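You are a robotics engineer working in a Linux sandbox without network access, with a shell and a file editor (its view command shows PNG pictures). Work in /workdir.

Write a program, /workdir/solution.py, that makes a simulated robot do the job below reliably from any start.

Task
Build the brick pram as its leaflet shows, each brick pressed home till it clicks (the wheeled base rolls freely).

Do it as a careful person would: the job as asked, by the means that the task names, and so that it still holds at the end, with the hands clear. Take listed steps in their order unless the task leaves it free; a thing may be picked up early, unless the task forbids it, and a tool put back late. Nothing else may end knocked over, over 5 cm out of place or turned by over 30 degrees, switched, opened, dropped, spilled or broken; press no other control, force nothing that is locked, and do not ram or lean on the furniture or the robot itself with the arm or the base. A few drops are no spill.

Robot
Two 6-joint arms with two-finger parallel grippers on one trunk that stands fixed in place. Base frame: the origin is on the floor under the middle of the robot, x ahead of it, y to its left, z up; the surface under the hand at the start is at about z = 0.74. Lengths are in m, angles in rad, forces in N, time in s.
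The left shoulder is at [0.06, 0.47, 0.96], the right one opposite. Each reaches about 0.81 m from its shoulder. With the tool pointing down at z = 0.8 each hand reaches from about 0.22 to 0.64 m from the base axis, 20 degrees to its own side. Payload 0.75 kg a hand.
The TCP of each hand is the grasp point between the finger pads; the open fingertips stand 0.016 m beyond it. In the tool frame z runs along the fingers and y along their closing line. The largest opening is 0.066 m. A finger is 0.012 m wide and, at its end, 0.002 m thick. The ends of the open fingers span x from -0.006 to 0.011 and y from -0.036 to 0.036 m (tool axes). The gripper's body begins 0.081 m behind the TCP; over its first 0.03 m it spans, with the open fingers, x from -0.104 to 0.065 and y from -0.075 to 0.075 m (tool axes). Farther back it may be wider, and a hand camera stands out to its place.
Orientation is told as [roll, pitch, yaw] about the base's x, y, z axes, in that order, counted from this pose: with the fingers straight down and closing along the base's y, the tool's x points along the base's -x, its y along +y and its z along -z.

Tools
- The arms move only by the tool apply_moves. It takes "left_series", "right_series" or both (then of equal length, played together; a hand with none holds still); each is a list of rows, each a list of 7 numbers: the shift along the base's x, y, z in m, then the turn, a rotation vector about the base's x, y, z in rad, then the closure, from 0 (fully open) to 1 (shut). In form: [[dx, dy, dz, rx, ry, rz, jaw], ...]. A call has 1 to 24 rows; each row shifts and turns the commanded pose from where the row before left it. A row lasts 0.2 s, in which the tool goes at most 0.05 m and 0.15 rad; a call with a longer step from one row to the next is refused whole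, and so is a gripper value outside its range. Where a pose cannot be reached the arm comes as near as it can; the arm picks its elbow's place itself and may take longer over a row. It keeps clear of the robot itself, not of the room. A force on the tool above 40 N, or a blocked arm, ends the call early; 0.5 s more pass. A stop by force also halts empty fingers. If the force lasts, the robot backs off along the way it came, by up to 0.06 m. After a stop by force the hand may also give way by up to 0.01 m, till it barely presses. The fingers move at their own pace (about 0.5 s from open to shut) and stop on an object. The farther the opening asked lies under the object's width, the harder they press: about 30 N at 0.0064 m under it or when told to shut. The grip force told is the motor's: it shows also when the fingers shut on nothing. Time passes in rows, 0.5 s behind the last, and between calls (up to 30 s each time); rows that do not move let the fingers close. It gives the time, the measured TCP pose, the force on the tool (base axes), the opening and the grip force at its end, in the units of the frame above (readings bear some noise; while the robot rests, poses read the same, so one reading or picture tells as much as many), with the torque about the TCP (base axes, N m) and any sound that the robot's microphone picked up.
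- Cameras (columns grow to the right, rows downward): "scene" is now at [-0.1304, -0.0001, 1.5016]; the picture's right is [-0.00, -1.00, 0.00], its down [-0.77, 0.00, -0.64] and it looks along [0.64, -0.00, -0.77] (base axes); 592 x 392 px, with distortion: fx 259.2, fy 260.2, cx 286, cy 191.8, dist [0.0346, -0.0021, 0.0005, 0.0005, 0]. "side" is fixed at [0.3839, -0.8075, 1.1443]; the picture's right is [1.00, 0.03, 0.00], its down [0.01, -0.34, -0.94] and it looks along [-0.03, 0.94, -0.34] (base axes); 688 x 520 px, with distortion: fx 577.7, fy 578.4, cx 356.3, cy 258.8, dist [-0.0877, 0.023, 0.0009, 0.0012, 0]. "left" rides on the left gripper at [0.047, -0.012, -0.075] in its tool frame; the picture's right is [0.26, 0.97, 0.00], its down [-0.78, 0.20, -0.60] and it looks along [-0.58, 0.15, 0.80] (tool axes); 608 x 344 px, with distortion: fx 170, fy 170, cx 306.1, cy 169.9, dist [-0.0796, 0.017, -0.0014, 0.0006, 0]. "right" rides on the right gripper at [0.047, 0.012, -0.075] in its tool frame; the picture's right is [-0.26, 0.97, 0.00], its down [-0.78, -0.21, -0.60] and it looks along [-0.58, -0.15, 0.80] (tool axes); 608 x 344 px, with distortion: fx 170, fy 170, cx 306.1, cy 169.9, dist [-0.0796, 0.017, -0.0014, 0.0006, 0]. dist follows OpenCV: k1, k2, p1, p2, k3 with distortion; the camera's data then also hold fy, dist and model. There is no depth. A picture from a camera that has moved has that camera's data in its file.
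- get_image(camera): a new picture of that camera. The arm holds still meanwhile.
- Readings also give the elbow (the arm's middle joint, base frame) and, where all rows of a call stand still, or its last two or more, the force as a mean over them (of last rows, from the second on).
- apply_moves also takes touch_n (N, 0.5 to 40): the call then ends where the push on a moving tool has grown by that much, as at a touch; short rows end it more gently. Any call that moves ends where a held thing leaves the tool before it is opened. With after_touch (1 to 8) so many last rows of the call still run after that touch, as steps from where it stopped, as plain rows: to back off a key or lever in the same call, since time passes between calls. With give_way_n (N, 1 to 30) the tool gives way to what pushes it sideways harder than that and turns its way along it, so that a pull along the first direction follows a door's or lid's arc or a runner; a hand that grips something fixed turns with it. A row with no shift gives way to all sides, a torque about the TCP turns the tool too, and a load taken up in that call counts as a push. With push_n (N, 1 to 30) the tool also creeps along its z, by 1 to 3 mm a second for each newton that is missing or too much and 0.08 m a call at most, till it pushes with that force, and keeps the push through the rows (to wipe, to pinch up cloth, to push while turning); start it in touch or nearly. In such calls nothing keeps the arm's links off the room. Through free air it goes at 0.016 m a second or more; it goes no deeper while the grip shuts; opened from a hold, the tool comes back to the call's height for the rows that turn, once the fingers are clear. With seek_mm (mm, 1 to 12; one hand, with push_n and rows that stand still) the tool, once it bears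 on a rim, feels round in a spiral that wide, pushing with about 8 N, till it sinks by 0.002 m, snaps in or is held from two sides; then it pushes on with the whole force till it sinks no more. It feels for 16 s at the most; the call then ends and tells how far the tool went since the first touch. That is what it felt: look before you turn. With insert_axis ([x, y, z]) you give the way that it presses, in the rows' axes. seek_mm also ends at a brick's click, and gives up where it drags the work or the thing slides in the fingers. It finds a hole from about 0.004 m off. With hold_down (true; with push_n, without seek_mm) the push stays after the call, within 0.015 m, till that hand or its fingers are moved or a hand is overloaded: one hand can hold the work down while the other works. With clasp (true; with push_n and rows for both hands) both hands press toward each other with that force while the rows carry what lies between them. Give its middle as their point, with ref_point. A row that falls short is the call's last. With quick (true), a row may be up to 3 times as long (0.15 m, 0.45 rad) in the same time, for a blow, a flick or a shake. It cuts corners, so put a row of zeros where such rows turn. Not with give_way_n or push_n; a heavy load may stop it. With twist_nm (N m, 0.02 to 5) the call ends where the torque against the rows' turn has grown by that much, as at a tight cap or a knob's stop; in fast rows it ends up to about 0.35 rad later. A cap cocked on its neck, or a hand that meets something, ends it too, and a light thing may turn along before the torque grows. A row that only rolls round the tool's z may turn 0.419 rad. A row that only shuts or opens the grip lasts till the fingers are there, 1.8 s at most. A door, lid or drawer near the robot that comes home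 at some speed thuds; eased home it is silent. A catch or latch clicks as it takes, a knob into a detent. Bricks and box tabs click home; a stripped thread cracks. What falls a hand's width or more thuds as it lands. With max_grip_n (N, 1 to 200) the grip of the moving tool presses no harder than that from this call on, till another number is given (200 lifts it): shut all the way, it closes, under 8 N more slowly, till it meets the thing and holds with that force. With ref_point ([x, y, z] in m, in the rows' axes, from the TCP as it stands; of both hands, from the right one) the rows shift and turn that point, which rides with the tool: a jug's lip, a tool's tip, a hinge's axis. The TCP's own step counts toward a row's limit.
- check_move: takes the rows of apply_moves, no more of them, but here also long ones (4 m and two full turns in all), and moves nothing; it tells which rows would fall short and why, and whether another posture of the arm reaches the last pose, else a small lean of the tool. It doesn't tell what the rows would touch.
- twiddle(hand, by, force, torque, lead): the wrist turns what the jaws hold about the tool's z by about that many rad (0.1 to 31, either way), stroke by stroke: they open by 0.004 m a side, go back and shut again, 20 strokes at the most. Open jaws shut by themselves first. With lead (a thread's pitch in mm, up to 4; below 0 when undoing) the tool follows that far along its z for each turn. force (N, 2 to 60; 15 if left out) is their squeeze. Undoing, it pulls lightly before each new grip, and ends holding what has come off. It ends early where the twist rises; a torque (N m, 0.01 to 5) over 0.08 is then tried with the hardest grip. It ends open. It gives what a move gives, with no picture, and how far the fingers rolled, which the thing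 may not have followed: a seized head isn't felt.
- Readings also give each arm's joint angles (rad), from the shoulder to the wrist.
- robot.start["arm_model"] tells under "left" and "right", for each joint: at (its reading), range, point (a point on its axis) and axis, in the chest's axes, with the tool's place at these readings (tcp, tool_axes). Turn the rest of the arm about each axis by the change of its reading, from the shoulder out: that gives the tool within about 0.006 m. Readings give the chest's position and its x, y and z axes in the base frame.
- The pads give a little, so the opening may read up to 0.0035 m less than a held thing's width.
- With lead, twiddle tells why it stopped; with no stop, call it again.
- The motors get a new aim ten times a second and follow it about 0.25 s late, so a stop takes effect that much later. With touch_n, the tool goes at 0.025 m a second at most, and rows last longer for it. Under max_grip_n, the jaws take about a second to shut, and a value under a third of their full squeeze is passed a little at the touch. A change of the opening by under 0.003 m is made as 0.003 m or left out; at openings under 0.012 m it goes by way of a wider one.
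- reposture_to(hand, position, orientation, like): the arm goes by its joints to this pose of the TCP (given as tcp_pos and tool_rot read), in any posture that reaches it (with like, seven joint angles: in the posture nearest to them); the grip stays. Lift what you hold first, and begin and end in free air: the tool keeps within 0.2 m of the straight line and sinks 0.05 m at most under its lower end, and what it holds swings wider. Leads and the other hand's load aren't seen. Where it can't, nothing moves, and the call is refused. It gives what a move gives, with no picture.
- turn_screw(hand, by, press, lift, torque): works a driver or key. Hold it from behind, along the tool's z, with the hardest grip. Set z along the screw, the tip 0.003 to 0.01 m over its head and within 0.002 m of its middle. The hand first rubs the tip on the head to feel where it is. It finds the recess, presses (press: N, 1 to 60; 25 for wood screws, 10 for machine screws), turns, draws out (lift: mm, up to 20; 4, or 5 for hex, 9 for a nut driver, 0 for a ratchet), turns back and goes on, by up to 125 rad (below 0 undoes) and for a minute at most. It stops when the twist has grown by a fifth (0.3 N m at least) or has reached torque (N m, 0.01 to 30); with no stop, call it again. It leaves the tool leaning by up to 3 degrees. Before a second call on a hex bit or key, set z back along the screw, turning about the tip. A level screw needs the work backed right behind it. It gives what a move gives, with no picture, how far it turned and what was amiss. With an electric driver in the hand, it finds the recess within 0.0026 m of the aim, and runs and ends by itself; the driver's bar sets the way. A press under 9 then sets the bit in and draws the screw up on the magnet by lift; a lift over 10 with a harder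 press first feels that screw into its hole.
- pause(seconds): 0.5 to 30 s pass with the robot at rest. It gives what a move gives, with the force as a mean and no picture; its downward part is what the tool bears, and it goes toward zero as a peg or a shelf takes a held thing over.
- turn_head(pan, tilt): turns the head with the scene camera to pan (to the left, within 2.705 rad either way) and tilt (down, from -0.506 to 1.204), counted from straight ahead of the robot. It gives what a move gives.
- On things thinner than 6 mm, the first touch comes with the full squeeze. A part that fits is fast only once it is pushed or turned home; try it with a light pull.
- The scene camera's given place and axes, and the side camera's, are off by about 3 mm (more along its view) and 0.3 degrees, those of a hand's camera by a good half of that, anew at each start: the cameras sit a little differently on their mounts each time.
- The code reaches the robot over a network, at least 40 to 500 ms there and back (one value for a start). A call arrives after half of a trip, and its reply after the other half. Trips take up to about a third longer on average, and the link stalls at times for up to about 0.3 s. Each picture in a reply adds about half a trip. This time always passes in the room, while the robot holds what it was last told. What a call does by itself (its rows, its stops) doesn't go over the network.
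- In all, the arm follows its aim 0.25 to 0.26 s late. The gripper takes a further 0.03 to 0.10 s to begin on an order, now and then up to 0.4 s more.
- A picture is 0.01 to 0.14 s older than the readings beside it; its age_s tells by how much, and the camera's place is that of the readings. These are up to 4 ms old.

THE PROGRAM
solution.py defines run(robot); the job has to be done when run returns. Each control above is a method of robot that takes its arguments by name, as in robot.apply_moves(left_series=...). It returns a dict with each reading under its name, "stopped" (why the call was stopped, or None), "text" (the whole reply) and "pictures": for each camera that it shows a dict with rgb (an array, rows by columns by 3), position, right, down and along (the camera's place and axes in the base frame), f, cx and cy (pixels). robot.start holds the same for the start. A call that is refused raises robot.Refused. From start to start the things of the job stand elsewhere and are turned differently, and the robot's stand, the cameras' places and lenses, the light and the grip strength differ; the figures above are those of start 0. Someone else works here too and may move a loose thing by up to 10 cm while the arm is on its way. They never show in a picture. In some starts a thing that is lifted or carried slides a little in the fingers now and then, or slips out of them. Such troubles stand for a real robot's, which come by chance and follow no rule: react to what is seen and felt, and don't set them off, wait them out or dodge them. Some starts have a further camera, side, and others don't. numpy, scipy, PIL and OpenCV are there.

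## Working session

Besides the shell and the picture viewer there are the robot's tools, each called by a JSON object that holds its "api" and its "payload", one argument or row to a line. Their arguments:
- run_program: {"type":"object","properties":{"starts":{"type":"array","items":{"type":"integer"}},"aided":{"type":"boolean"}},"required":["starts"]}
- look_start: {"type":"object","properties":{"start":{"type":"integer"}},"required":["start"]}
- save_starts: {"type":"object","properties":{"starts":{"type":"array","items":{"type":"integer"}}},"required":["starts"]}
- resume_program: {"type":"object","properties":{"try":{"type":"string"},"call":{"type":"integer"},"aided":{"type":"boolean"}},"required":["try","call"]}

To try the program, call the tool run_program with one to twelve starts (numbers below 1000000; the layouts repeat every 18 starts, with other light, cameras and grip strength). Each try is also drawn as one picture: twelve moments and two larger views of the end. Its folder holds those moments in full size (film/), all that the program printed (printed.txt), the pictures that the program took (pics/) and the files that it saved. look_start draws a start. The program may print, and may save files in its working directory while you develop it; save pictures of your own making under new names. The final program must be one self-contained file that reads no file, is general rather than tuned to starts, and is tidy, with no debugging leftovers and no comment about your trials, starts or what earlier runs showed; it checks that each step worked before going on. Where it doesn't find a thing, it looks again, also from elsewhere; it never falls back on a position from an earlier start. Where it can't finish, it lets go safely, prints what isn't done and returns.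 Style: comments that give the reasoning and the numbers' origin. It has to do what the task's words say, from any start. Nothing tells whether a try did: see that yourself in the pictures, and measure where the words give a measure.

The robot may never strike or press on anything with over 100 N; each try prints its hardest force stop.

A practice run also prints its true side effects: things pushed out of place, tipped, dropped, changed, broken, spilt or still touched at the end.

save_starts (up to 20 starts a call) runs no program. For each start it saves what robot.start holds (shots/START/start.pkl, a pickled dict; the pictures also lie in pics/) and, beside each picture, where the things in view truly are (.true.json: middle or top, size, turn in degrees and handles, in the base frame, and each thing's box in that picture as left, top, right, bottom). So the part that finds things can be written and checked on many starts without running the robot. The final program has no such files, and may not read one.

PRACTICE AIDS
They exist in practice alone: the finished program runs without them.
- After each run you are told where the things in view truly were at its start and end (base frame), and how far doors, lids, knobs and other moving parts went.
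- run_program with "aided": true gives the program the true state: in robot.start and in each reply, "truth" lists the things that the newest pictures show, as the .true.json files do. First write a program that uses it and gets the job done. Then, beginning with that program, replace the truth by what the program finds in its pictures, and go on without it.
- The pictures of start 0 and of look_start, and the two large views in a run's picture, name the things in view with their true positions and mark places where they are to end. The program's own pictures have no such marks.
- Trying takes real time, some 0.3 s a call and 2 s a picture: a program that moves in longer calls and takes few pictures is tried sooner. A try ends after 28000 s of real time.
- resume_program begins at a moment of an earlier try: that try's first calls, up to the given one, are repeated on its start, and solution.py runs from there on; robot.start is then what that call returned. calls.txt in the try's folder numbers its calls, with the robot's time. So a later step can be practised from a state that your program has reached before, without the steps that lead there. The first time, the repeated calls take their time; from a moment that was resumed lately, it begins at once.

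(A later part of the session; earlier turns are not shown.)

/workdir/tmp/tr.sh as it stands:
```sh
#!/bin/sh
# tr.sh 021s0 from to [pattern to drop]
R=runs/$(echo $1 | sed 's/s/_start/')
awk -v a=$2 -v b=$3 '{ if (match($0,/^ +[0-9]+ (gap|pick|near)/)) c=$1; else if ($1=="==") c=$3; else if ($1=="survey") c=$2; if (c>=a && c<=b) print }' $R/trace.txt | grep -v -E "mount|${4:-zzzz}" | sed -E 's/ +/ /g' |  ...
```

{"api": "run_program", "payload": {
  "starts": [20,25,27,29,31,22],
  "aided": true
}}

```text
start 20: the program ran to its end; ended at 1256 s after 945 calls; force stops 0; side effects: none; picture: runs/038_start20/film.png
truly, at the start (base frame, m): dark grey wheeled base middle [0.51, 0.02, 0.767], turned 0.0 degrees; blue two-by-four brick middle [0.447, -0.36, 0.761], turned -143.0 degrees; white two-by-four brick middle [0.427, 0.242, 0.761], turned 91.0 degrees; blue two-by-four brick middle [0.491, 0.213, 0.761], turned 93.0 degrees; white two-by-two brick middle [0.493, 0.361, 0.761], turned 94.0 degrees; pink two-by-two building plate middle [0.496, 0.293, 0.754], turned 86.0 degrees; blue one-by-four brick middle [0.365, -0.273, 0.761], turned -79.0 degrees; blue one-by-four brick middle [0.369, -0.152, 0.761], turned 91.0 degrees; red two-by-four brick middle [0.496, -0.147, 0.761], turned 91.0 degrees; red two-by-four brick middle [0.429, 0.341, 0.761], turned 91.0 degrees; red two-by-four sloped brick middle [0.428, -0.151, 0.761], turned 2.0 degrees; yellow round brick middle [0.373, 0.37, 0.761], turned -91.0 degrees; yellow round brick middle [0.383, -0.349, 0.761], turned 43.0 degrees; yellow one-by-four brick middle [0.369, 0.193, 0.761], turned 90.0 degrees; black one-by-four building plate middle [0.371, 0.294, 0.754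], turned -92.0 degrees; toy wheel middle [0.477, -0.02, 0.763], turned to 0.0 degrees (shut 0.0, open 360.0)
truly, at the end (base frame, m): dark grey wheeled base middle [0.402, 0.005, 0.767], turned -5.0 degrees; blue two-by-four brick middle [0.37, 0.008, 0.793], turned -95.0 degrees; white two-by-four brick middle [0.402, 0.005, 0.793], turned 85.0 degrees; blue two-by-four brick middle [0.434, 0.002, 0.793], turned 85.0 degrees; white two-by-two brick middle [0.402, 0.005, 0.812], turned 85.0 degrees; pink two-by-two building plate middle [0.434, 0.002, 0.805], turned 85.0 degrees; blue one-by-four brick middle [0.42, 0.028, 0.812], turned -5.0 degrees; blue one-by-four brick middle [0.415, -0.02, 0.812], turned -5.0 degrees; red two-by-four brick middle [0.37, 0.008, 0.812], turned 85.0 degrees; red two-by-four brick middle [0.37, 0.008, 0.831], turned -95.0 degrees; red two-by-four sloped brick middle [0.37, 0.008, 0.85], turned 175.0 degrees; yellow round brick middle [0.444, 0.025, 0.831], turned -108.0 degrees; yellow round brick middle [0.439, -0.022, 0.831], turned 29.0 degrees; yellow one-by-four brick middle [0.442, 0.001, 0.85], turned 85.0 degrees; black one-by-four building plate middle [0.442, 0.001, 0.863], turned -95.0 degrees
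truly, parts that move: toy wheel turns from 0 (shut) to 360 (open) degrees: 0 at the start, -270.5 to 5.8 on the way, -210.8 at the end
resume None
25 Setback at the blue 2x4 of step 2: the left arm was stopped: stopped in row 1 (left hand): the held thing left the tool; the commanded pose is now the measured one.
509 Setback at the red 2x4 of step 6: it is not where it was.
945 The pram is built.
built 14 {'move': 631, 'pic': 314, 'calls': 945} 2587s

start 25: the program ran to its end; ended at 943 s after 788 calls; force stops 0; side effects: none; picture: runs/038_start25/film.png
truly, at the start (base frame, m): dark grey wheeled base middle [0.41, -0.08, 0.767], turned 0.0 degrees; blue two-by-four brick middle [0.44, -0.328, 0.761], turned -33.0 degrees; white two-by-four brick middle [0.327, 0.142, 0.761], turned 91.0 degrees; blue two-by-four brick middle [0.391, 0.112, 0.761], turned 93.0 degrees; white two-by-two brick middle [0.393, 0.26, 0.761], turned 94.0 degrees; pink two-by-two building plate middle [0.396, 0.193, 0.754], turned 86.0 degrees; blue one-by-four brick middle [0.28, -0.394, 0.761], turned -78.0 degrees; blue one-by-four brick middle [0.269, -0.252, 0.761], turned 91.0 degrees; red two-by-four brick middle [0.396, -0.248, 0.761], turned 91.0 degrees; red two-by-four brick middle [0.33, 0.241, 0.761], turned 91.0 degrees; red two-by-four sloped brick middle [0.328, -0.251, 0.761], turned 2.0 degrees; yellow round brick middle [0.273, 0.27, 0.761], turned -91.0 degrees; yellow round brick middle [0.266, -0.486, 0.748], turned 1.0 degrees; yellow one-by-four brick middle [0.269, 0.092, 0.761], turned 90.0 degrees; black one-by-four building plate middle [0.271, 0.194, 0.754], turned -92.0 degrees; toy wheel middle [0.377, -0.04, 0.763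], turned to 0.0 degrees (shut 0.0, open 360.0)
truly, at the end (base frame, m): dark grey wheeled base middle [0.321, -0.012, 0.767], turned -1.0 degrees; blue two-by-four brick middle [0.289, -0.012, 0.793], turned -91.0 degrees; white two-by-four brick middle [0.321, -0.012, 0.793], turned -91.0 degrees; blue two-by-four brick middle [0.353, -0.013, 0.793], turned 89.0 degrees; white two-by-two brick middle [0.321, -0.013, 0.812], turned 89.0 degrees; pink two-by-two building plate middle [0.353, -0.013, 0.806], turned 179.0 degrees; blue one-by-four brick middle [0.338, 0.011, 0.812], turned 179.0 degrees; blue one-by-four brick middle [0.337, -0.037, 0.812], turned 179.0 degrees; red two-by-four brick middle [0.289, -0.012, 0.831], turned 89.0 degrees; red two-by-four brick middle [0.289, -0.012, 0.812], turned 89.0 degrees; red two-by-four sloped brick middle [0.29, -0.012, 0.85], turned 179.0 degrees; yellow round brick middle [0.362, 0.011, 0.831], turned -85.0 degrees; yellow round brick middle [0.361, -0.037, 0.831], turned 16.0 degrees; yellow one-by-four brick middle [0.269, 0.092, 0.761], turned 90.0 degrees; black one-by-four building plate middle [0.271, 0.193, 0.754], turned -92.0 degrees
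truly, parts that move: toy wheel turns from 0 (shut) to 360 (open) degrees: 0 at the start, -96.9 to 42.1 on the way, -32.6 at the end
resume None
277 Setback at the pink 2x2 plate of step 3: it slipped out of the fingers.
681 Setback at the yellow round of step 8: from close by it is a yellow round that lies otherwise.
714 Setback at the yellow round of step 8: from close by it is a yellow round that lies otherwise.
788 Not fitted: yellow round of step 8, yellow 1x4 of step 9, black 1x4 plate of step 10
built 11 {'move': 517, 'pic': 271, 'calls': 788} 2013s

start 27: the program ran to its end; ended at 919 s after 728 calls; force stops 0; side effects: none; picture: runs/038_start27/film.png
truly, at the start (base frame, m): dark grey wheeled base middle [0.56, 0.02, 0.767], turned 0.0 degrees; blue two-by-four brick middle [0.519, -0.333, 0.761], turned 81.0 degrees; white two-by-four brick middle [0.477, 0.242, 0.761], turned 91.0 degrees; blue two-by-four brick middle [0.541, 0.212, 0.761], turned 93.0 degrees; white two-by-two brick middle [0.543, 0.36, 0.761], turned 94.0 degrees; pink two-by-two building plate middle [0.546, 0.293, 0.754], turned 86.0 degrees; blue one-by-four brick middle [0.561, -0.222, 0.761], turned -54.0 degrees; blue one-by-four brick middle [0.419, -0.152, 0.761], turned 91.0 degrees; red two-by-four brick middle [0.546, -0.148, 0.761], turned 91.0 degrees; red two-by-four brick middle [0.48, 0.341, 0.761], turned 91.0 degrees; red two-by-four sloped brick middle [0.478, -0.151, 0.761], turned 2.0 degrees; yellow round brick middle [0.423, 0.37, 0.761], turned -91.0 degrees; yellow round brick middle [0.41, -0.281, 0.761], turned 142.0 degrees; yellow one-by-four brick middle [0.419, 0.192, 0.761], turned 90.0 degrees; black one-by-four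 building plate middle [0.421, 0.294, 0.754], turned -92.0 degrees; toy wheel middle [0.527, 0.06, 0.763], turned to 0.0 degrees (shut 0.0, open 360.0)
truly, at the end (base frame, m): dark grey wheeled base middle [0.446, 0.005, 0.767], turned 1.0 degrees; blue two-by-four brick middle [0.478, 0.005, 0.793], turned 91.0 degrees; white two-by-four brick middle [0.446, 0.005, 0.793], turned 91.0 degrees; blue two-by-four brick middle [0.414, 0.004, 0.793], turned 91.0 degrees; white two-by-two brick middle [0.446, 0.005, 0.812], turned -179.0 degrees; pink two-by-two building plate middle [0.478, 0.005, 0.805], turned 91.0 degrees; blue one-by-four brick middle [0.561, -0.221, 0.761], turned -54.0 degrees; blue one-by-four brick middle [0.463, -0.019, 0.812], turned 1.0 degrees; red two-by-four brick middle [0.546, -0.147, 0.761], turned 91.0 degrees; red two-by-four brick middle [0.48, 0.342, 0.761], turned 91.0 degrees; red two-by-four sloped brick middle [0.478, -0.15, 0.761], turned 2.0 degrees; yellow round brick middle [0.423, 0.371, 0.761], turned -91.0 degrees; yellow round brick middle [0.41, -0.28, 0.761], turned 142.0 degrees; yellow one-by-four brick middle [0.419, 0.194, 0.761], turned 90.0 degrees; black one-by-four building plate middle [0.422, 0.295, 0.754], turned -92.0 degrees
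truly, parts that move: toy wheel turns from 0 (shut) to 360 (open) degrees: 0 at the start, -193.7 to 29.7 on the way, -190.7 at the end
resume None
585 Setback at the blue 1x4 of step 4: the pram has rolled too far.
690 Setback at the blue 1x4 of step 4: the brick is not in view or out of reach.
709 Setback at the blue 1x4 of step 4: the brick is not in view or out of reach.
728 Setback at the blue 1x4 of step 4: the brick is not in view or out of reach.
728 Not fitted: blue 1x4 of step 4, red 2x4 of step 5, red 2x4 of step 6, red slope of step 7, yellow round of step 8, yellow round of step 8, yellow 1x4 of step 9, black 1x4 plate of step 10
built 6 {'move': 471, 'pic': 257, 'calls': 728} 2144s

start 29: the program ran to its end; ended at 1591 s after 1205 calls; force stops 1, the hardest at 44 N; side effects: none; picture: runs/038_start29/film.png
truly, at the start (base frame, m): dark grey wheeled base middle [0.56, -0.03, 0.767], turned 0.0 degrees; blue two-by-four brick middle [0.537, -0.336, 0.761], turned 108.0 degrees; white two-by-four brick middle [0.477, 0.192, 0.761], turned 91.0 degrees; blue two-by-four brick middle [0.541, 0.163, 0.761], turned 93.0 degrees; white two-by-two brick middle [0.543, 0.311, 0.761], turned 94.0 degrees; pink two-by-two building plate middle [0.546, 0.243, 0.754], turned 86.0 degrees; blue one-by-four brick middle [0.42, -0.298, 0.761], turned 88.0 degrees; blue one-by-four brick middle [0.419, -0.202, 0.761], turned 91.0 degrees; red two-by-four brick middle [0.546, -0.197, 0.761], turned 91.0 degrees; red two-by-four brick middle [0.479, 0.291, 0.761], turned 91.0 degrees; red two-by-four sloped brick middle [0.478, -0.201, 0.761], turned 2.0 degrees; yellow round brick middle [0.423, 0.32, 0.761], turned -91.0 degrees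; yellow round brick middle [0.52, -0.273, 0.761], turned 121.0 degrees; yellow one-by-four brick middle [0.419, 0.143, 0.761], turned 90.0 degrees; black one-by-four building plate middle [0.421, 0.244, 0.754], turned -92.0 degrees; toy wheel middle [0.527, 0.01, 0.763], turned to 0.0 degrees (shut 0.0, open 360.0)
truly, at the end (base frame, m): dark grey wheeled base middle [0.446, 0.001, 0.767], turned 1.0 degrees; blue two-by-four brick middle [0.478, 0.001, 0.793], turned 91.0 degrees; white two-by-four brick middle [0.446, 0.001, 0.793], turned 91.0 degrees; blue two-by-four brick middle [0.414, 0.001, 0.793], turned 91.0 degrees; white two-by-two brick middle [0.446, 0.001, 0.812], turned 91.0 degrees; pink two-by-two building plate middle [0.478, 0.001, 0.806], turned 91.0 degrees; blue one-by-four brick middle [0.462, 0.025, 0.812], turned -179.0 degrees; blue one-by-four brick middle [0.463, -0.023, 0.812], turned -179.0 degrees; red two-by-four brick middle [0.414, 0.001, 0.831], turned 91.0 degrees; red two-by-four brick middle [0.414, 0.001, 0.812], turned -90.0 degrees; red two-by-four sloped brick middle [0.415, 0.001, 0.85], turned -180.0 degrees; yellow round brick middle [0.486, 0.025, 0.831], turned -100.0 degrees; yellow round brick middle [0.487, -0.023, 0.831], turned 136.0 degrees; yellow one-by-four brick middle [0.486, 0.001, 0.85], turned 90.0 degrees; black one-by-four building plate middle [0.486, 0.001, 0.863], turned -90.0 degrees
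truly, parts that move: toy wheel turns from 0 (shut) to 360 (open) degrees: 0 at the start, -105.3 to 130.7 on the way, -46.9 at the end
resume None
325 Setback at the blue 1x4 of step 4: it is not where it was.
503 Setback at the blue 1x4 of step 4: the hand does not settle over it.
1205 The pram is built.
built 14 {'move': 813, 'pic': 392, 'calls': 1205} 3532s

start 31: the program ran to its end; ended at 673 s after 535 calls; force stops 1, the hardest at 44 N; side effects: none; picture: runs/038_start31/film.png
truly, at the start (base frame, m): dark grey wheeled base middle [0.46, -0.13, 0.767], turned 0.0 degrees; blue two-by-four brick middle [0.398, -0.481, 0.761], turned 78.0 degrees; white two-by-four brick middle [0.377, 0.092, 0.761], turned 91.0 degrees; blue two-by-four brick middle [0.441, 0.062, 0.761], turned 93.0 degrees; white two-by-two brick middle [0.443, 0.21, 0.761], turned 94.0 degrees; pink two-by-two building plate middle [0.446, 0.143, 0.754], turned 86.0 degrees; blue one-by-four brick middle [0.32, -0.398, 0.761], turned 87.0 degrees; blue one-by-four brick middle [0.319, -0.302, 0.761], turned 91.0 degrees; red two-by-four brick middle [0.446, -0.298, 0.761], turned 91.0 degrees; red two-by-four brick middle [0.38, 0.191, 0.761], turned 91.0 degrees; red two-by-four sloped brick middle [0.378, -0.301, 0.761], turned 2.0 degrees; yellow round brick middle [0.323, 0.22, 0.761], turned -91.0 degrees; yellow round brick middle [0.367, -0.574, 0.752], turned -89.0 degrees; yellow one-by-four brick middle [0.319, 0.042, 0.761], turned 90.0 degrees; black one-by-four building plate middle [0.321, 0.144, 0.754], turned -92.0 degrees; toy wheel middle [0.427, -0.09, 0.763], turned to 0.0 degrees (shut 0.0, open 360.0)
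truly, at the end (base frame, m): dark grey wheeled base middle [0.363, -0.091, 0.767], turned -4.0 degrees; blue two-by-four brick middle [0.395, -0.093, 0.793], turned 86.0 degrees; white two-by-four brick middle [0.363, -0.091, 0.793], turned 86.0 degrees; blue two-by-four brick middle [0.462, -0.147, 0.765], turned 46.0 degrees; white two-by-two brick middle [0.443, 0.21, 0.761], turned 94.0 degrees; pink two-by-two building plate middle [0.446, 0.143, 0.754], turned 86.0 degrees; blue one-by-four brick middle [0.32, -0.398, 0.761], turned 87.0 degrees; blue one-by-four brick middle [0.319, -0.302, 0.761], turned 91.0 degrees; red two-by-four brick middle [0.446, -0.298, 0.761], turned 91.0 degrees; red two-by-four brick middle [0.38, 0.191, 0.761], turned 91.0 degrees; red two-by-four sloped brick middle [0.378, -0.301, 0.761], turned 2.0 degrees; yellow round brick middle [0.323, 0.22, 0.761], turned -91.0 degrees; yellow round brick middle [0.367, -0.574, 0.752], turned -89.0 degrees; yellow one-by-four brick middle [0.319, 0.042, 0.761], turned 90.0 degrees; black one-by-four building plate middle [0.321, 0.144, 0.754], turned -92.0 degrees
truly, parts that move: toy wheel turns from 0 (shut) to 360 (open) degrees: 0 at the start, -42.7 to 43 on the way, 8 at the end
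resume None
449 Setback at the blue 2x4 of step 2: the brick does not go onto its studs.
486 Setback at the blue 2x4 of step 2: from close by it is a blue 2x4 that lies otherwise.
505 Setback at the blue 2x4 of step 2: it is no longer where it was.
535 Not fitted: blue 2x4 of step 2, pink 2x2 plate of step 3, white 2x2 of step 3, blue 1x4 of step 4, blue 1x4 of step 4, red 2x4 of step 5, red 2x4 of step 6, red slope of step 7, yellow round of step 8, yellow round of step 8, yellow 1x4 of step 9, black 1x4 plate of step 10
built 2 {'move': 394, 'pic': 141, 'calls': 535} 1124s

start 22: the program ran to its end; ended at 1100 s after 814 calls; force stops 0; side effects: none; picture: runs/038_start22/film.png
truly, at the start (base frame, m): dark grey wheeled base middle [0.46, -0.03, 0.767], turned 0.0 degrees; blue two-by-four brick middle [0.353, -0.444, 0.752], turned -163.0 degrees; white two-by-four brick middle [0.377, 0.192, 0.761], turned 91.0 degrees; blue two-by-four brick middle [0.441, 0.162, 0.761], turned 93.0 degrees; white two-by-two brick middle [0.443, 0.31, 0.761], turned 94.0 degrees; pink two-by-two building plate middle [0.446, 0.243, 0.754], turned 86.0 degrees; blue one-by-four brick middle [0.315, -0.355, 0.761], turned -155.0 degrees; blue one-by-four brick middle [0.319, -0.202, 0.761], turned 91.0 degrees; red two-by-four brick middle [0.446, -0.198, 0.761], turned 91.0 degrees; red two-by-four brick middle [0.38, 0.291, 0.761], turned 91.0 degrees; red two-by-four sloped brick middle [0.378, -0.201, 0.761], turned 2.0 degrees; yellow round brick middle [0.323, 0.32, 0.761], turned -91.0 degrees; yellow round brick middle [0.417, -0.26, 0.761], turned -176.0 degrees; yellow one-by-four brick middle [0.319, 0.142, 0.761], turned 90.0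 degrees; black one-by-four building plate middle [0.321, 0.244, 0.754], turned -92.0 degrees; toy wheel middle [0.427, -0.07, 0.763], turned to 0.0 degrees (shut 0.0, open 360.0)
truly, at the end (base frame, m): dark grey wheeled base middle [0.369, 0.002, 0.767], turned 4.0 degrees; blue two-by-four brick middle [0.337, 0.0, 0.793], turned -86.0 degrees; white two-by-four brick middle [0.369, 0.002, 0.793], turned 94.0 degrees; blue two-by-four brick middle [0.401, 0.004, 0.793], turned 94.0 degrees; white two-by-two brick middle [0.369, 0.002, 0.812], turned 94.0 degrees; pink two-by-two building plate middle [0.401, 0.004, 0.806], turned 94.0 degrees; blue one-by-four brick middle [0.384, 0.027, 0.812], turned -176.0 degrees; blue one-by-four brick middle [0.387, -0.021, 0.812], turned 4.0 degrees; red two-by-four brick middle [0.337, 0.0, 0.812], turned 94.0 degrees; red two-by-four brick middle [0.337, 0.0, 0.831], turned 94.0 degrees; red two-by-four sloped brick middle [0.337, 0.0, 0.85], turned -176.0 degrees; yellow round brick middle [0.368, 0.014, 0.83], turned -41.0 degrees; yellow round brick middle [0.518, 0.006, 0.757], turned 20.0 degrees; yellow one-by-four brick middle [0.319, 0.142, 0.761], turned 90.0 degrees; black one-by-four building plate middle [0.321, 0.243, 0.754], turned -92.0 degrees
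truly, parts that move: toy wheel turns from 0 (shut) to 360 (open) degrees: 0 at the start, -228.4 to 36.6 on the way, -4.2 at the end
resume None
564 Setback at the red slope of step 7: it is no longer where it was.
780 Setback at the yellow round of step 8: the hand does not settle over it.
814 Not fitted: yellow round of step 8, yellow 1x4 of step 9, black 1x4 plate of step 10
built 11 {'move': 541, 'pic': 273, 'calls': 814} 2296s
```

```bash
cd /workdir; for s in 20 25 27 29 31 22; do echo "--- $s"; grep -E '^(==|>>)' runs/038_start$s/trace.txt | cut -c1-130 | sed 's/real [0-9]*s: //; s/camside//; s/stretch/st/; s/== call//' ; done
```

```text
--- 20
 6 left wheeled base -> None tilt 36  [0.8 0. ] st 518
>> Setback at the blue 2x4 of step 2: the left arm was stopped: stopped in row 1 (left hand): the held thing left the tool; the co
 30 left blue 2x4 -> [32.  0.  0.] tilt 28  [-0.1 -0.9] st 529
>> Fitted the blue 2x4 of step 2.
 72 right wheeled base -> None tilt 30  [0.9 0. ] st 538
 107 left white 2x4 -> [0. 0. 0.] tilt 20  [0.9 0. ] st 537
>> Fitted the white 2x4 of step 2.
 158 right blue 2x4 -> [-32.   0.   0.] tilt 20  [0.9 0. ] st 538
 214 right wheeled base -> [-32.   0.   0.] tilt 20  [0.9 0. ] st 526
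>> Fitted the blue 2x4 of step 2.
 239 left pink 2x2 plate -> [32.   0.  19.2] tilt 28  [ 0.  -0.9] st 525
>> Fitted the pink 2x2 plate of step 3.
 279 left white 2x2 -> [ 0.   0.  19.2] tilt 20  [0.9 0. ] st 540
>> Fitted the white 2x2 of step 3.
 319 right blue 1x4 -> [ 16.  -24.   19.2] tilt 12  [-0.  1.] st 541
>> Fitted the blue 1x4 of step 4.
 365 left wheeled base -> None tilt 20  [0.9 0. ] st 534
 394 right blue 1x4 -> [16.  24.  19.2] tilt -18  [-0.1 -0.9] st 569
>> Fitted the blue 1x4 of step 4.
 447 right red 2x4 -> [-32.    0.   19.2] tilt 20  [ 0.9 -0. ] st 540
>> Fitted the red 2x4 of step 5.
 502 left red 2x4 -> [-32.    0.   38.4] tilt 20  [-0.1 -0.9] st 517
>> Setback at the red 2x4 of step 6: it is not where it was.
 513 left red 2x4 -> None tilt 20  [-0.9 -0. ] st 515
 537 left red 2x4 -> [-32.    0.   38.4] tilt 20  [-0.1 -0.9] st 523
>> Fitted the red 2x4 of step 6.
 585 right red slope -> [-32.    0.   57.6] tilt 20  [ 0.9 -0.1] st 543
>> Fitted the red slope of step 7.
 634 right yellow round -> [ 40.  -24.   38.4] tilt -26  [-0.  -0.9] st 534
>> Fitted the yellow round of step 8.
 686 left yellow round -> [40.  24.  38.4] tilt -26  [0.  0.9] st 541
 727 left wheeled base -> [40.  24.  38.4] tilt -26  [0.1 0.9] st 544
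>> Fitted the yellow round of step 8.
 752 left wheeled base -> None tilt 20  [0.9 0. ] st 529
 778 left yellow 1x4 -> [40.   0.  57.6] tilt 35  [-0.1 -0.8] st 529
 833 right wheeled base -> [40.   0.  57.6] tilt -26  [-0.1 -0.9] st 534
>> Fitted the yellow 1x4 of step 9.
 854 left black 1x4 plate -> [40.   0.  76.8] tilt 35  [-0.1 -0.8] st 539
 925 right wheeled base -> [40.   0.  76.8] tilt -26  [-0.1 -0.9] st 519
>> Fitted the black 1x4 plate of step 10.
>> The pram is built.
--- 25
 6 right wheeled base -> None tilt 20  [0.9 0. ] st 495
 32 left blue 2x4 -> [32.  0.  0.] tilt 20  [ 0.  -0.9] st 505
>> Fitted the blue 2x4 of step 2.
 95 left white 2x4 -> [0. 0. 0.] tilt 20  [0.9 0.1] st 515
>> Fitted the white 2x4 of step 2.
 179 right blue 2x4 -> [-32.   0.   0.] tilt 20  [0.9 0.1] st 470
 239 left wheeled base -> [-32.   0.   0.] tilt 20  [0.9 0. ] st 502
>> Fitted the blue 2x4 of step 2.
 263 left pink 2x2 plate -> [32.   0.  19.2] tilt 20  [ 0.  -0.9] st 494
>> Setback at the pink 2x2 plate of step 3: it slipped out of the fingers.
 281 left wheeled base -> [32.   0.  19.2] tilt 20  [ 0.  -0.9] st 503
 288 left pink 2x2 plate -> [32.   0.  19.2] tilt 20  [ 0.  -0.9] st 504
>> Fitted the pink 2x2 plate of step 3.
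 329 left white 2x2 -> [ 0.   0.  19.2] tilt 20  [0.9 0. ] st 515
>> Fitted the white 2x2 of step 3.
 372 right blue 1x4 -> [ 16.  -24.   19.2] tilt 12  [-0.  1.] st 481
>> Fitted the blue 1x4 of step 4.
 447 right blue 1x4 -> [16.  24.  19.2] tilt 12  [-0.  1.] st 513
>> Fitted the blue 1x4 of step 4.
 503 left red 2x4 -> [-32.    0.   19.2] tilt 20  [ 0.9 -0. ] st 499
>> Fitted the red 2x4 of step 5.
 550 right red 2x4 -> [-32.    0.   38.4] tilt 20  [0.  0.9] st 450
>> Fitted the red 2x4 of step 6.
 591 right red slope -> [-32.    0.   57.6] tilt 20  [ 0.9 -0. ] st 496
>> Fitted the red slope of step 7.
 634 left yellow round -> [40.  24.  38.4] tilt 12  [-0. -1.] st 513
>> Fitted the yellow round of step 8.
 676 right yellow round -> [ 40.  -24.   38.4] tilt 12  [0. 1.] st 498
>> Setback at the yellow round of step 8: from close by it is a yellow round that lies otherwise.
 685 right yellow round -> None tilt 40  [-0.  -0.8] st 284
 708 right yellow round -> [ 40.  -24.   38.4] tilt 12  [0. 1.] st 504
>> Setback at the yellow round of step 8: from close by it is a yellow round that lies otherwise.
 718 right yellow round -> None tilt 40  [-0.2  0.7] st 319
 744 right yellow round -> [ 40.  -24.   38.4] tilt 12  [0. 1.] st 506
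>> Not fitted: yellow round of step 8, yellow 1x4 of step 9, black 1x4 plate of step 10
--- 27
 6 left wheeled base -> None tilt 42  [0.7 0. ] st 532
 43 right blue 2x4 -> [32.  0.  0.] tilt 35  [0.  0.8] st 550
>> Fitted the blue 2x4 of step 2.
 85 left white 2x4 -> [0. 0. 0.] tilt 35  [0.8 0. ] st 548
>> Fitted the white 2x4 of step 2.
 135 left blue 2x4 -> [-32.   0.   0.] tilt 28  [ 0.9 -0. ] st 541
 186 left wheeled base -> [-32.   0.   0.] tilt 28  [ 0.9 -0. ] st 537
>> Fitted the blue 2x4 of step 2.
 210 left pink 2x2 plate -> [32.   0.  19.2] tilt 35  [-0.  -0.8] st 551
>> Fitted the pink 2x2 plate of step 3.
 252 left white 2x2 -> [ 0.   0.  19.2] tilt 35  [ 0.8 -0. ] st 539
>> Fitted the white 2x2 of step 3.
 297 right blue 1x4 -> [ 16.  -24.   19.2] tilt -26  [ 0.  -0.9] st 549
>> Setback at the blue 1x4 of step 4: the pram has rolled too far.
 589 left wheeled base -> None tilt 36  [0.8 0. ] st 542
 616 right blue 1x4 -> [ 16.  -24.   19.2] tilt -26  [ 0.  -0.9] st 550
>> Fitted the blue 1x4 of step 4.
>> Setback at the blue 1x4 of step 4: the brick is not in view or out of reach.
 691 left wheeled base -> [16.  24.  19.2] tilt 28  [-0.  -0.9] st 526
>> Setback at the blue 1x4 of step 4: the brick is not in view or out of reach.
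 710 left wheeled base -> [16.  24.  19.2] tilt 28  [-0.  -0.9] st 525
>> Setback at the blue 1x4 of step 4: the brick is not in view or out of reach.
>> Not fitted: blue 1x4 of step 4, red 2x4 of step 5, red 2x4 of step 6, red slope of step 7, yellow round of step 8, yellow round
--- 29
 6 right wheeled base -> None tilt 42  [0.7 0. ] st 532
 32 right blue 2x4 -> [32.  0.  0.] tilt 35  [0.1 0.8] st 535
>> Fitted the blue 2x4 of step 2.
 76 left white 2x4 -> [0. 0. 0.] tilt 35  [ 0.8 -0.1] st 532
>> Fitted the white 2x4 of step 2.
 124 left blue 2x4 -> [-32.   0.   0.] tilt 28  [ 0.9 -0. ] st 530
 176 left wheeled base -> [-32.   0.   0.] tilt 20  [ 0.9 -0.1] st 543
>> Fitted the blue 2x4 of step 2.
 204 left pink 2x2 plate -> [32.   0.  19.2] tilt 35  [-0.1 -0.8] st 555
>> Fitted the pink 2x2 plate of step 3.
 243 left wheeled base -> None tilt 36  [0.8 0. ] st 536
 275 left white 2x2 -> [ 0.   0.  19.2] tilt 35  [0.8 0. ] st 539
>> Fitted the white 2x2 of step 3.
 316 right blue 1x4 -> [ 16.  -24.   19.2] tilt -26  [ 0.  -0.9] st 538
>> Setback at the blue 1x4 of step 4: it is not where it was.
 330 right blue 1x4 -> [ 16.  -24.   19.2] tilt -26  [ 0.  -0.9] st 538
 453 right wheeled base -> [ 16.  -24.   19.2] tilt 20  [0.1 0.9] st 542
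>> Fitted the blue 1x4 of step 4.
 474 left wheeled base -> None tilt 36  [0.8 0. ] st 537
>> Setback at the blue 1x4 of step 4: the hand does not settle over it.
 508 right blue 1x4 -> [16.  24.  19.2] tilt -26  [-0.1 -0.9] st 570
>> Fitted the blue 1x4 of step 4.
 562 left red 2x4 -> [-32.    0.   19.2] tilt 28  [ 0.9 -0.1] st 533
 633 left wheeled base -> [-32.    0.   19.2] tilt 28  [ 0.9 -0.1] st 527
>> Fitted the red 2x4 of step 5.
 655 right red 2x4 -> [-32.    0.   38.4] tilt 28  [0.1 0.9] st 524
>> Fitted the red 2x4 of step 6.
 705 right red slope -> [-32.    0.   57.6] tilt 28  [ 0.9 -0.1] st 570
>> Fitted the red slope of step 7.
 805 left wheeled base -> None tilt 30  [0.9 0. ] st 541
 833 left yellow round -> [40.  24.  38.4] tilt -26  [-0.   0.9] st 558
>> Fitted the yellow round of step 8.
 899 right yellow round -> [ 40.  -24.   38.4] tilt -26  [ 0.  -0.9] st 562
 944 right wheeled base -> [ 40.  -24.   38.4] tilt -26  [ 0.1 -0.9] st 552
>> Fitted the yellow round of step 8.
 972 right wheeled base -> None tilt 42  [0.7 0. ] st 541
 998 left wheeled base -> None tilt 36  [0.8 0. ] st 531
 1026 left yellow 1x4 -> [40.   0.  57.6] tilt 35  [ 0.  -0.8] st 557
 1088 left wheeled base -> [40.   0.  57.6] tilt -26  [-0.   0.9] st 553
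>> Fitted the yellow 1x4 of step 9.
 1109 left wheeled base -> None tilt 30  [0.9 0. ] st 538
 1141 left black 1x4 plate -> [40.   0.  76.8] tilt 35  [ 0.  -0.8] st 548
 1183 left wheeled base -> [40.   0.  76.8] tilt -26  [0.  0.9] st 545
>> Fitted the black 1x4 plate of step 10.
>> The pram is built.
--- 31
 6 right wheeled base -> None tilt 20  [0.9 0. ] st 451
 34 right blue 2x4 -> [32.  0.  0.] tilt 20  [-0.   0.9] st 463
>> Fitted the blue 2x4 of step 2.
 82 left white 2x4 -> [0. 0. 0.] tilt 35  [0.8 0. ] st 575
>> Fitted the white 2x4 of step 2.
 133 left blue 2x4 -> [-32.   0.   0.] tilt 35  [ 0.8 -0. ] st 574
>> Setback at the blue 2x4 of step 2: the brick does not go onto its studs.
 453 right wheeled base -> [0. 0. 0.] tilt 20  [-0.9  0.1] st 532
>> Fitted the white 2x4 of step 2.
 481 right blue 2x4 -> [-32.   0.   0.] tilt 20  [ 0.9 -0. ] st 437
>> Setback at the blue 2x4 of step 2: from close by it is a blue 2x4 that lies otherwise.
 490 right blue 2x4 -> None tilt 40  [ 0.5 -0.5] st 542
>> Setback at the blue 2x4 of step 2: it is no longer where it was.
 509 right blue 2x4 -> None tilt 40  [ 0.5 -0.5] st 543
>> Not fitted: blue 2x4 of step 2, pink 2x2 plate of step 3, white 2x2 of step 3, blue 1x4 of step 4, blue 1x4 of step 4, red 2x4 
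--- 22
 6 right wheeled base -> None tilt 20  [0.9 0. ] st 520
 37 left blue 2x4 -> [32.  0.  0.] tilt 20  [-0.  -0.9] st 521
>> Fitted the blue 2x4 of step 2.
 79 left white 2x4 -> [0. 0. 0.] tilt 20  [ 0.9 -0. ] st 515
>> Fitted the white 2x4 of step 2.
 141 right blue 2x4 -> [-32.   0.   0.] tilt 20  [ 0.9 -0. ] st 511
 190 left wheeled base -> [-32.   0.   0.] tilt 20  [ 0.9 -0. ] st 501
>> Fitted the blue 2x4 of step 2.
 217 left pink 2x2 plate -> [32.   0.  19.2] tilt 20  [-0.  -0.9] st 503
>> Fitted the pink 2x2 plate of step 3.
 257 left wheeled base -> None tilt 20  [0.9 0. ] st 514
 286 left white 2x2 -> [ 0.   0.  19.2] tilt 20  [0.9 0. ] st 519
>> Fitted the white 2x2 of step 3.
 332 right blue 1x4 -> [ 16.  -24.   19.2] tilt 12  [-0.  1.] st 512
>> Fitted the blue 1x4 of step 4.
 381 right blue 1x4 -> [16.  24.  19.2] tilt 12  [-0.1  1. ] st 546
>> Fitted the blue 1x4 of step 4.
 424 right red 2x4 -> [-32.    0.   19.2] tilt 20  [0.9 0. ] st 509
 485 left wheeled base -> [-32.    0.   19.2] tilt 20  [0.9 0. ] st 518
>> Fitted the red 2x4 of step 5.
 511 left red 2x4 -> [-32.    0.   38.4] tilt 20  [ 0.  -0.9] st 480
>> Fitted the red 2x4 of step 6.
 557 right red slope -> [-32.    0.   57.6] tilt 20  [0.9 0. ] st 513
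>> Setback at the red slope of step 7: it is no longer where it was.
 568 right red slope -> [-32.    0.   57.6] tilt 12  [1. 0.] st 540
>> Fitted the red slope of step 7.
 623 right yellow round -> [ 40.  -24.   38.4] tilt 12  [-0.  1.] st 530
 670 right wheeled base -> [ 40.  -24.   38.4] tilt 12  [0. 1.] st 527
>> Fitted the yellow round of step 8.
 692 left yellow round -> [40.  24.  38.4] tilt 12  [-0. -1.] st 522
 746 left wheeled base -> [40.  24.  38.4] tilt 12  [ 0. -1.] st 540
 753 left yellow round -> [40.  24.  38.4] tilt 12  [ 0. -1.] st 538
>> Setback at the yellow round of step 8: the hand does not settle over it.
 784 left wheeled base -> [40.  24.  38.4] tilt 12  [ 0. -1.] st 543
 791 left yellow round -> None tilt 40  [-0.3  0.7] st 488
>> Not fitted: yellow round of step 8, yellow 1x4 of step 9, black 1x4 plate of step 10
```

```bash
cd /workdir && cat tmp/t.sh; sh tmp/t.sh 038s31 133 260 'step|urge|pick' | cut -c1-170 | head -90
```

```text
#!/bin/sh
# compact trace: t.sh 024s0 from to [drop]
sh tmp/tr.sh $1 $2 $3 "${4:-step}" | sed -E 's/held.*tip/tip/; s/ sup.*//; s/drift//'
 survey 133 12/12 worst 9mm 6deg pram -0 2 1deg
== call 133 real 406s: left blue 2x4 -> [-32. 0. 0.] tilt 35 camside [ 0.8 -0. ] stretch 574
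 135 near entry 12.6 level True lean [-1.967 -3.835 -0.034] bias [-7.874 -4.934 4.514]
 sink 7.8 swing 0.0
 152 gap -5.62 0.59 41.55 -1.03 -1.11 1.94 load 0.0 tip 0.0 0.0
 154 gap -3.89 0.79 28.28 0.01 0.06 -0.23 load 0.4 tip -0.0 0.0
 156 gap -2.09 0.95 8.97 0.71 -1.11 -0.39 load 0.7 tip -0.0 -0.0
 160 gap -1.44 -0.71 7.51 -0.64 2.52 -0.14 load -9.6 tip -0.0 -0.0
 162 gap -1.53 -0.99 8.34 -0.22 0.61 -0.01 load 0.6 tip 0.0 -0.0
 line_up -> True
 sink 6.2 swing -5.6
 166 gap -0.86 1.79 3.61 0.04 -1.27 0.31 load 3.3 tip 0.0 0.2
 touch -> False
 169 gap -0.88 -0.06 7.14 -0.69 0.37 0.41 load -19.7 tip -0.0 0.1
 lift -> True
 line_up -> True
 sink 5.0 swing -5.7
 172 gap -0.31 3.28 3.76 0.47 -0.43 0.34 load 3.0 tip -0.3 0.1
 174 gap -0.38 3.12 3.79 0.57 -0.30 0.45 load 2.4 tip -0.1 0.1
 176 gap -0.37 1.66 3.58 0.41 -0.14 0.25 load 2.2 tip -0.0 0.1
 178 gap -0.43 0.75 3.57 0.14 0.03 -0.01 load 2.0 tip 0.1 0.1
 180 gap -0.39 0.60 3.49 0.15 0.00 0.04 load 1.9 tip 0.0 0.2
 182 gap -0.31 0.27 3.34 0.04 0.26 -0.09 load 1.5 tip 0.1 0.2
 184 gap -0.34 -0.06 3.44 0.09 0.35 -0.15 load 1.0 tip 0.0 0.1
 slide -> True
 !! 185 apply_moves ["left hand out of reach, approached as far as the arm can: row 1 (row 1: the arm would meet the robot's body; short by 0.003 m and 0.0 rad)"]
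 push 12.0 read 9.6  -0.1 -0.2 0.1
 186 gap -0.27 -0.21 3.36 0.09 0.35 -0.22 load 12.0 tip 0.1 0.2
 push 17.6 read 8.5  -0.1 -0.4 0.1
 188 gap -0.29 -0.45 3.42 -0.04 0.25 -0.24 load 17.1 tip 0.1 0.1
 !! 189 apply_moves ["left hand out of reach, approached as far as the arm can: row 3 (row 3: the arm would meet the robot's body; short by 0.003 m and 0.0 rad)"]
 push 23.2 read 8.3  -0.1 -0.5 0.1
 190 gap -0.30 -0.52 3.46 0.05 0.26 -0.31 load 22.3 tip 0.1 0.1
 !! 191 apply_moves ["left hand out of reach, approached as far as the arm can: row 1 (row 1: the arm would meet the robot's body; short by 0.003 m and 0.0 rad)"]
 push 28.799999999999997 read 8.5  -0.1 -0.6 0.1
 192 gap -0.21 -0.59 3.40 0.12 0.12 -0.31 load 27.8 tip 0.0 0.1
 !! 193 apply_moves ["left hand out of reach, approached as far as the arm can: row 3 (row 3: the arm would meet the robot's body; short by 0.003 m and 0.0 rad)"]
 push 34.4 read 9.3  -0.1 -0.7 0.1
 194 gap -0.20 -0.67 3.37 0.07 0.16 -0.35 load 33.4 tip 0.0 0.1
 !! 195 apply_moves ["left hand out of reach, approached as far as the arm can: row 1 (row 1: the arm would meet the robot's body; short by 0.003 m and 0.0 rad)"]
 push 40.0 read 8.9  -0.1 -0.7 0.1
 196 gap -0.23 -0.67 3.45 0.10 0.20 -0.37 load 38.8 tip 0.0 0.1
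 press -> False
 198 gap 3.91 -41.43 70.25 -7.22 -3.72 -2.01 load -12.3 tip 0.3 -0.0
 lift -> True
 203 gap 5.18 -29.80 65.59 -6.34 -2.32 -1.07 load 8.5 tip 0.0 -0.0
 208 gap 5.71 -28.21 61.96 -6.24 -2.63 -0.38 load 12.2 tip -0.0 0.0
 213 gap 5.66 -26.78 56.31 -5.95 -2.28 -0.68 load 10.4 tip 0.0 -0.0
 218 gap 6.93 -26.78 59.91 -6.17 -2.35 -0.03 load 8.3 tip 0.0 0.0
 line_up -> False
 223 gap 6.38 -26.13 56.63 -5.95 -2.24 -0.27 load 11.6 tip -0.0 -0.0
 228 gap 5.44 -26.96 56.50 -6.22 -2.01 -0.67 load 10.4 tip 0.0 -0.0
 233 gap 5.49 -25.86 54.98 -6.04 -2.03 -0.33 load 9.5 tip -0.0 -0.0
 238 gap 6.63 -27.34 57.40 -6.36 -2.26 -0.26 load 10.4 tip 0.0 0.0
 line_up -> False
 243 gap 6.61 -26.61 56.84 -5.95 -2.33 -0.02 load 10.1 tip -0.0 -0.0
 248 gap 5.96 -27.68 55.70 -6.16 -2.02 -0.48 load 8.9 tip 0.0 -0.0
 253 gap 5.04 -24.86 53.09 -5.51 -1.85 -0.56 load 10.2 tip 0.0 0.0
 258 gap 5.96 -25.41 53.40 -5.43 -2.46 -0.48 load 9.1 tip -0.0 0.0
 line_up -> False
```

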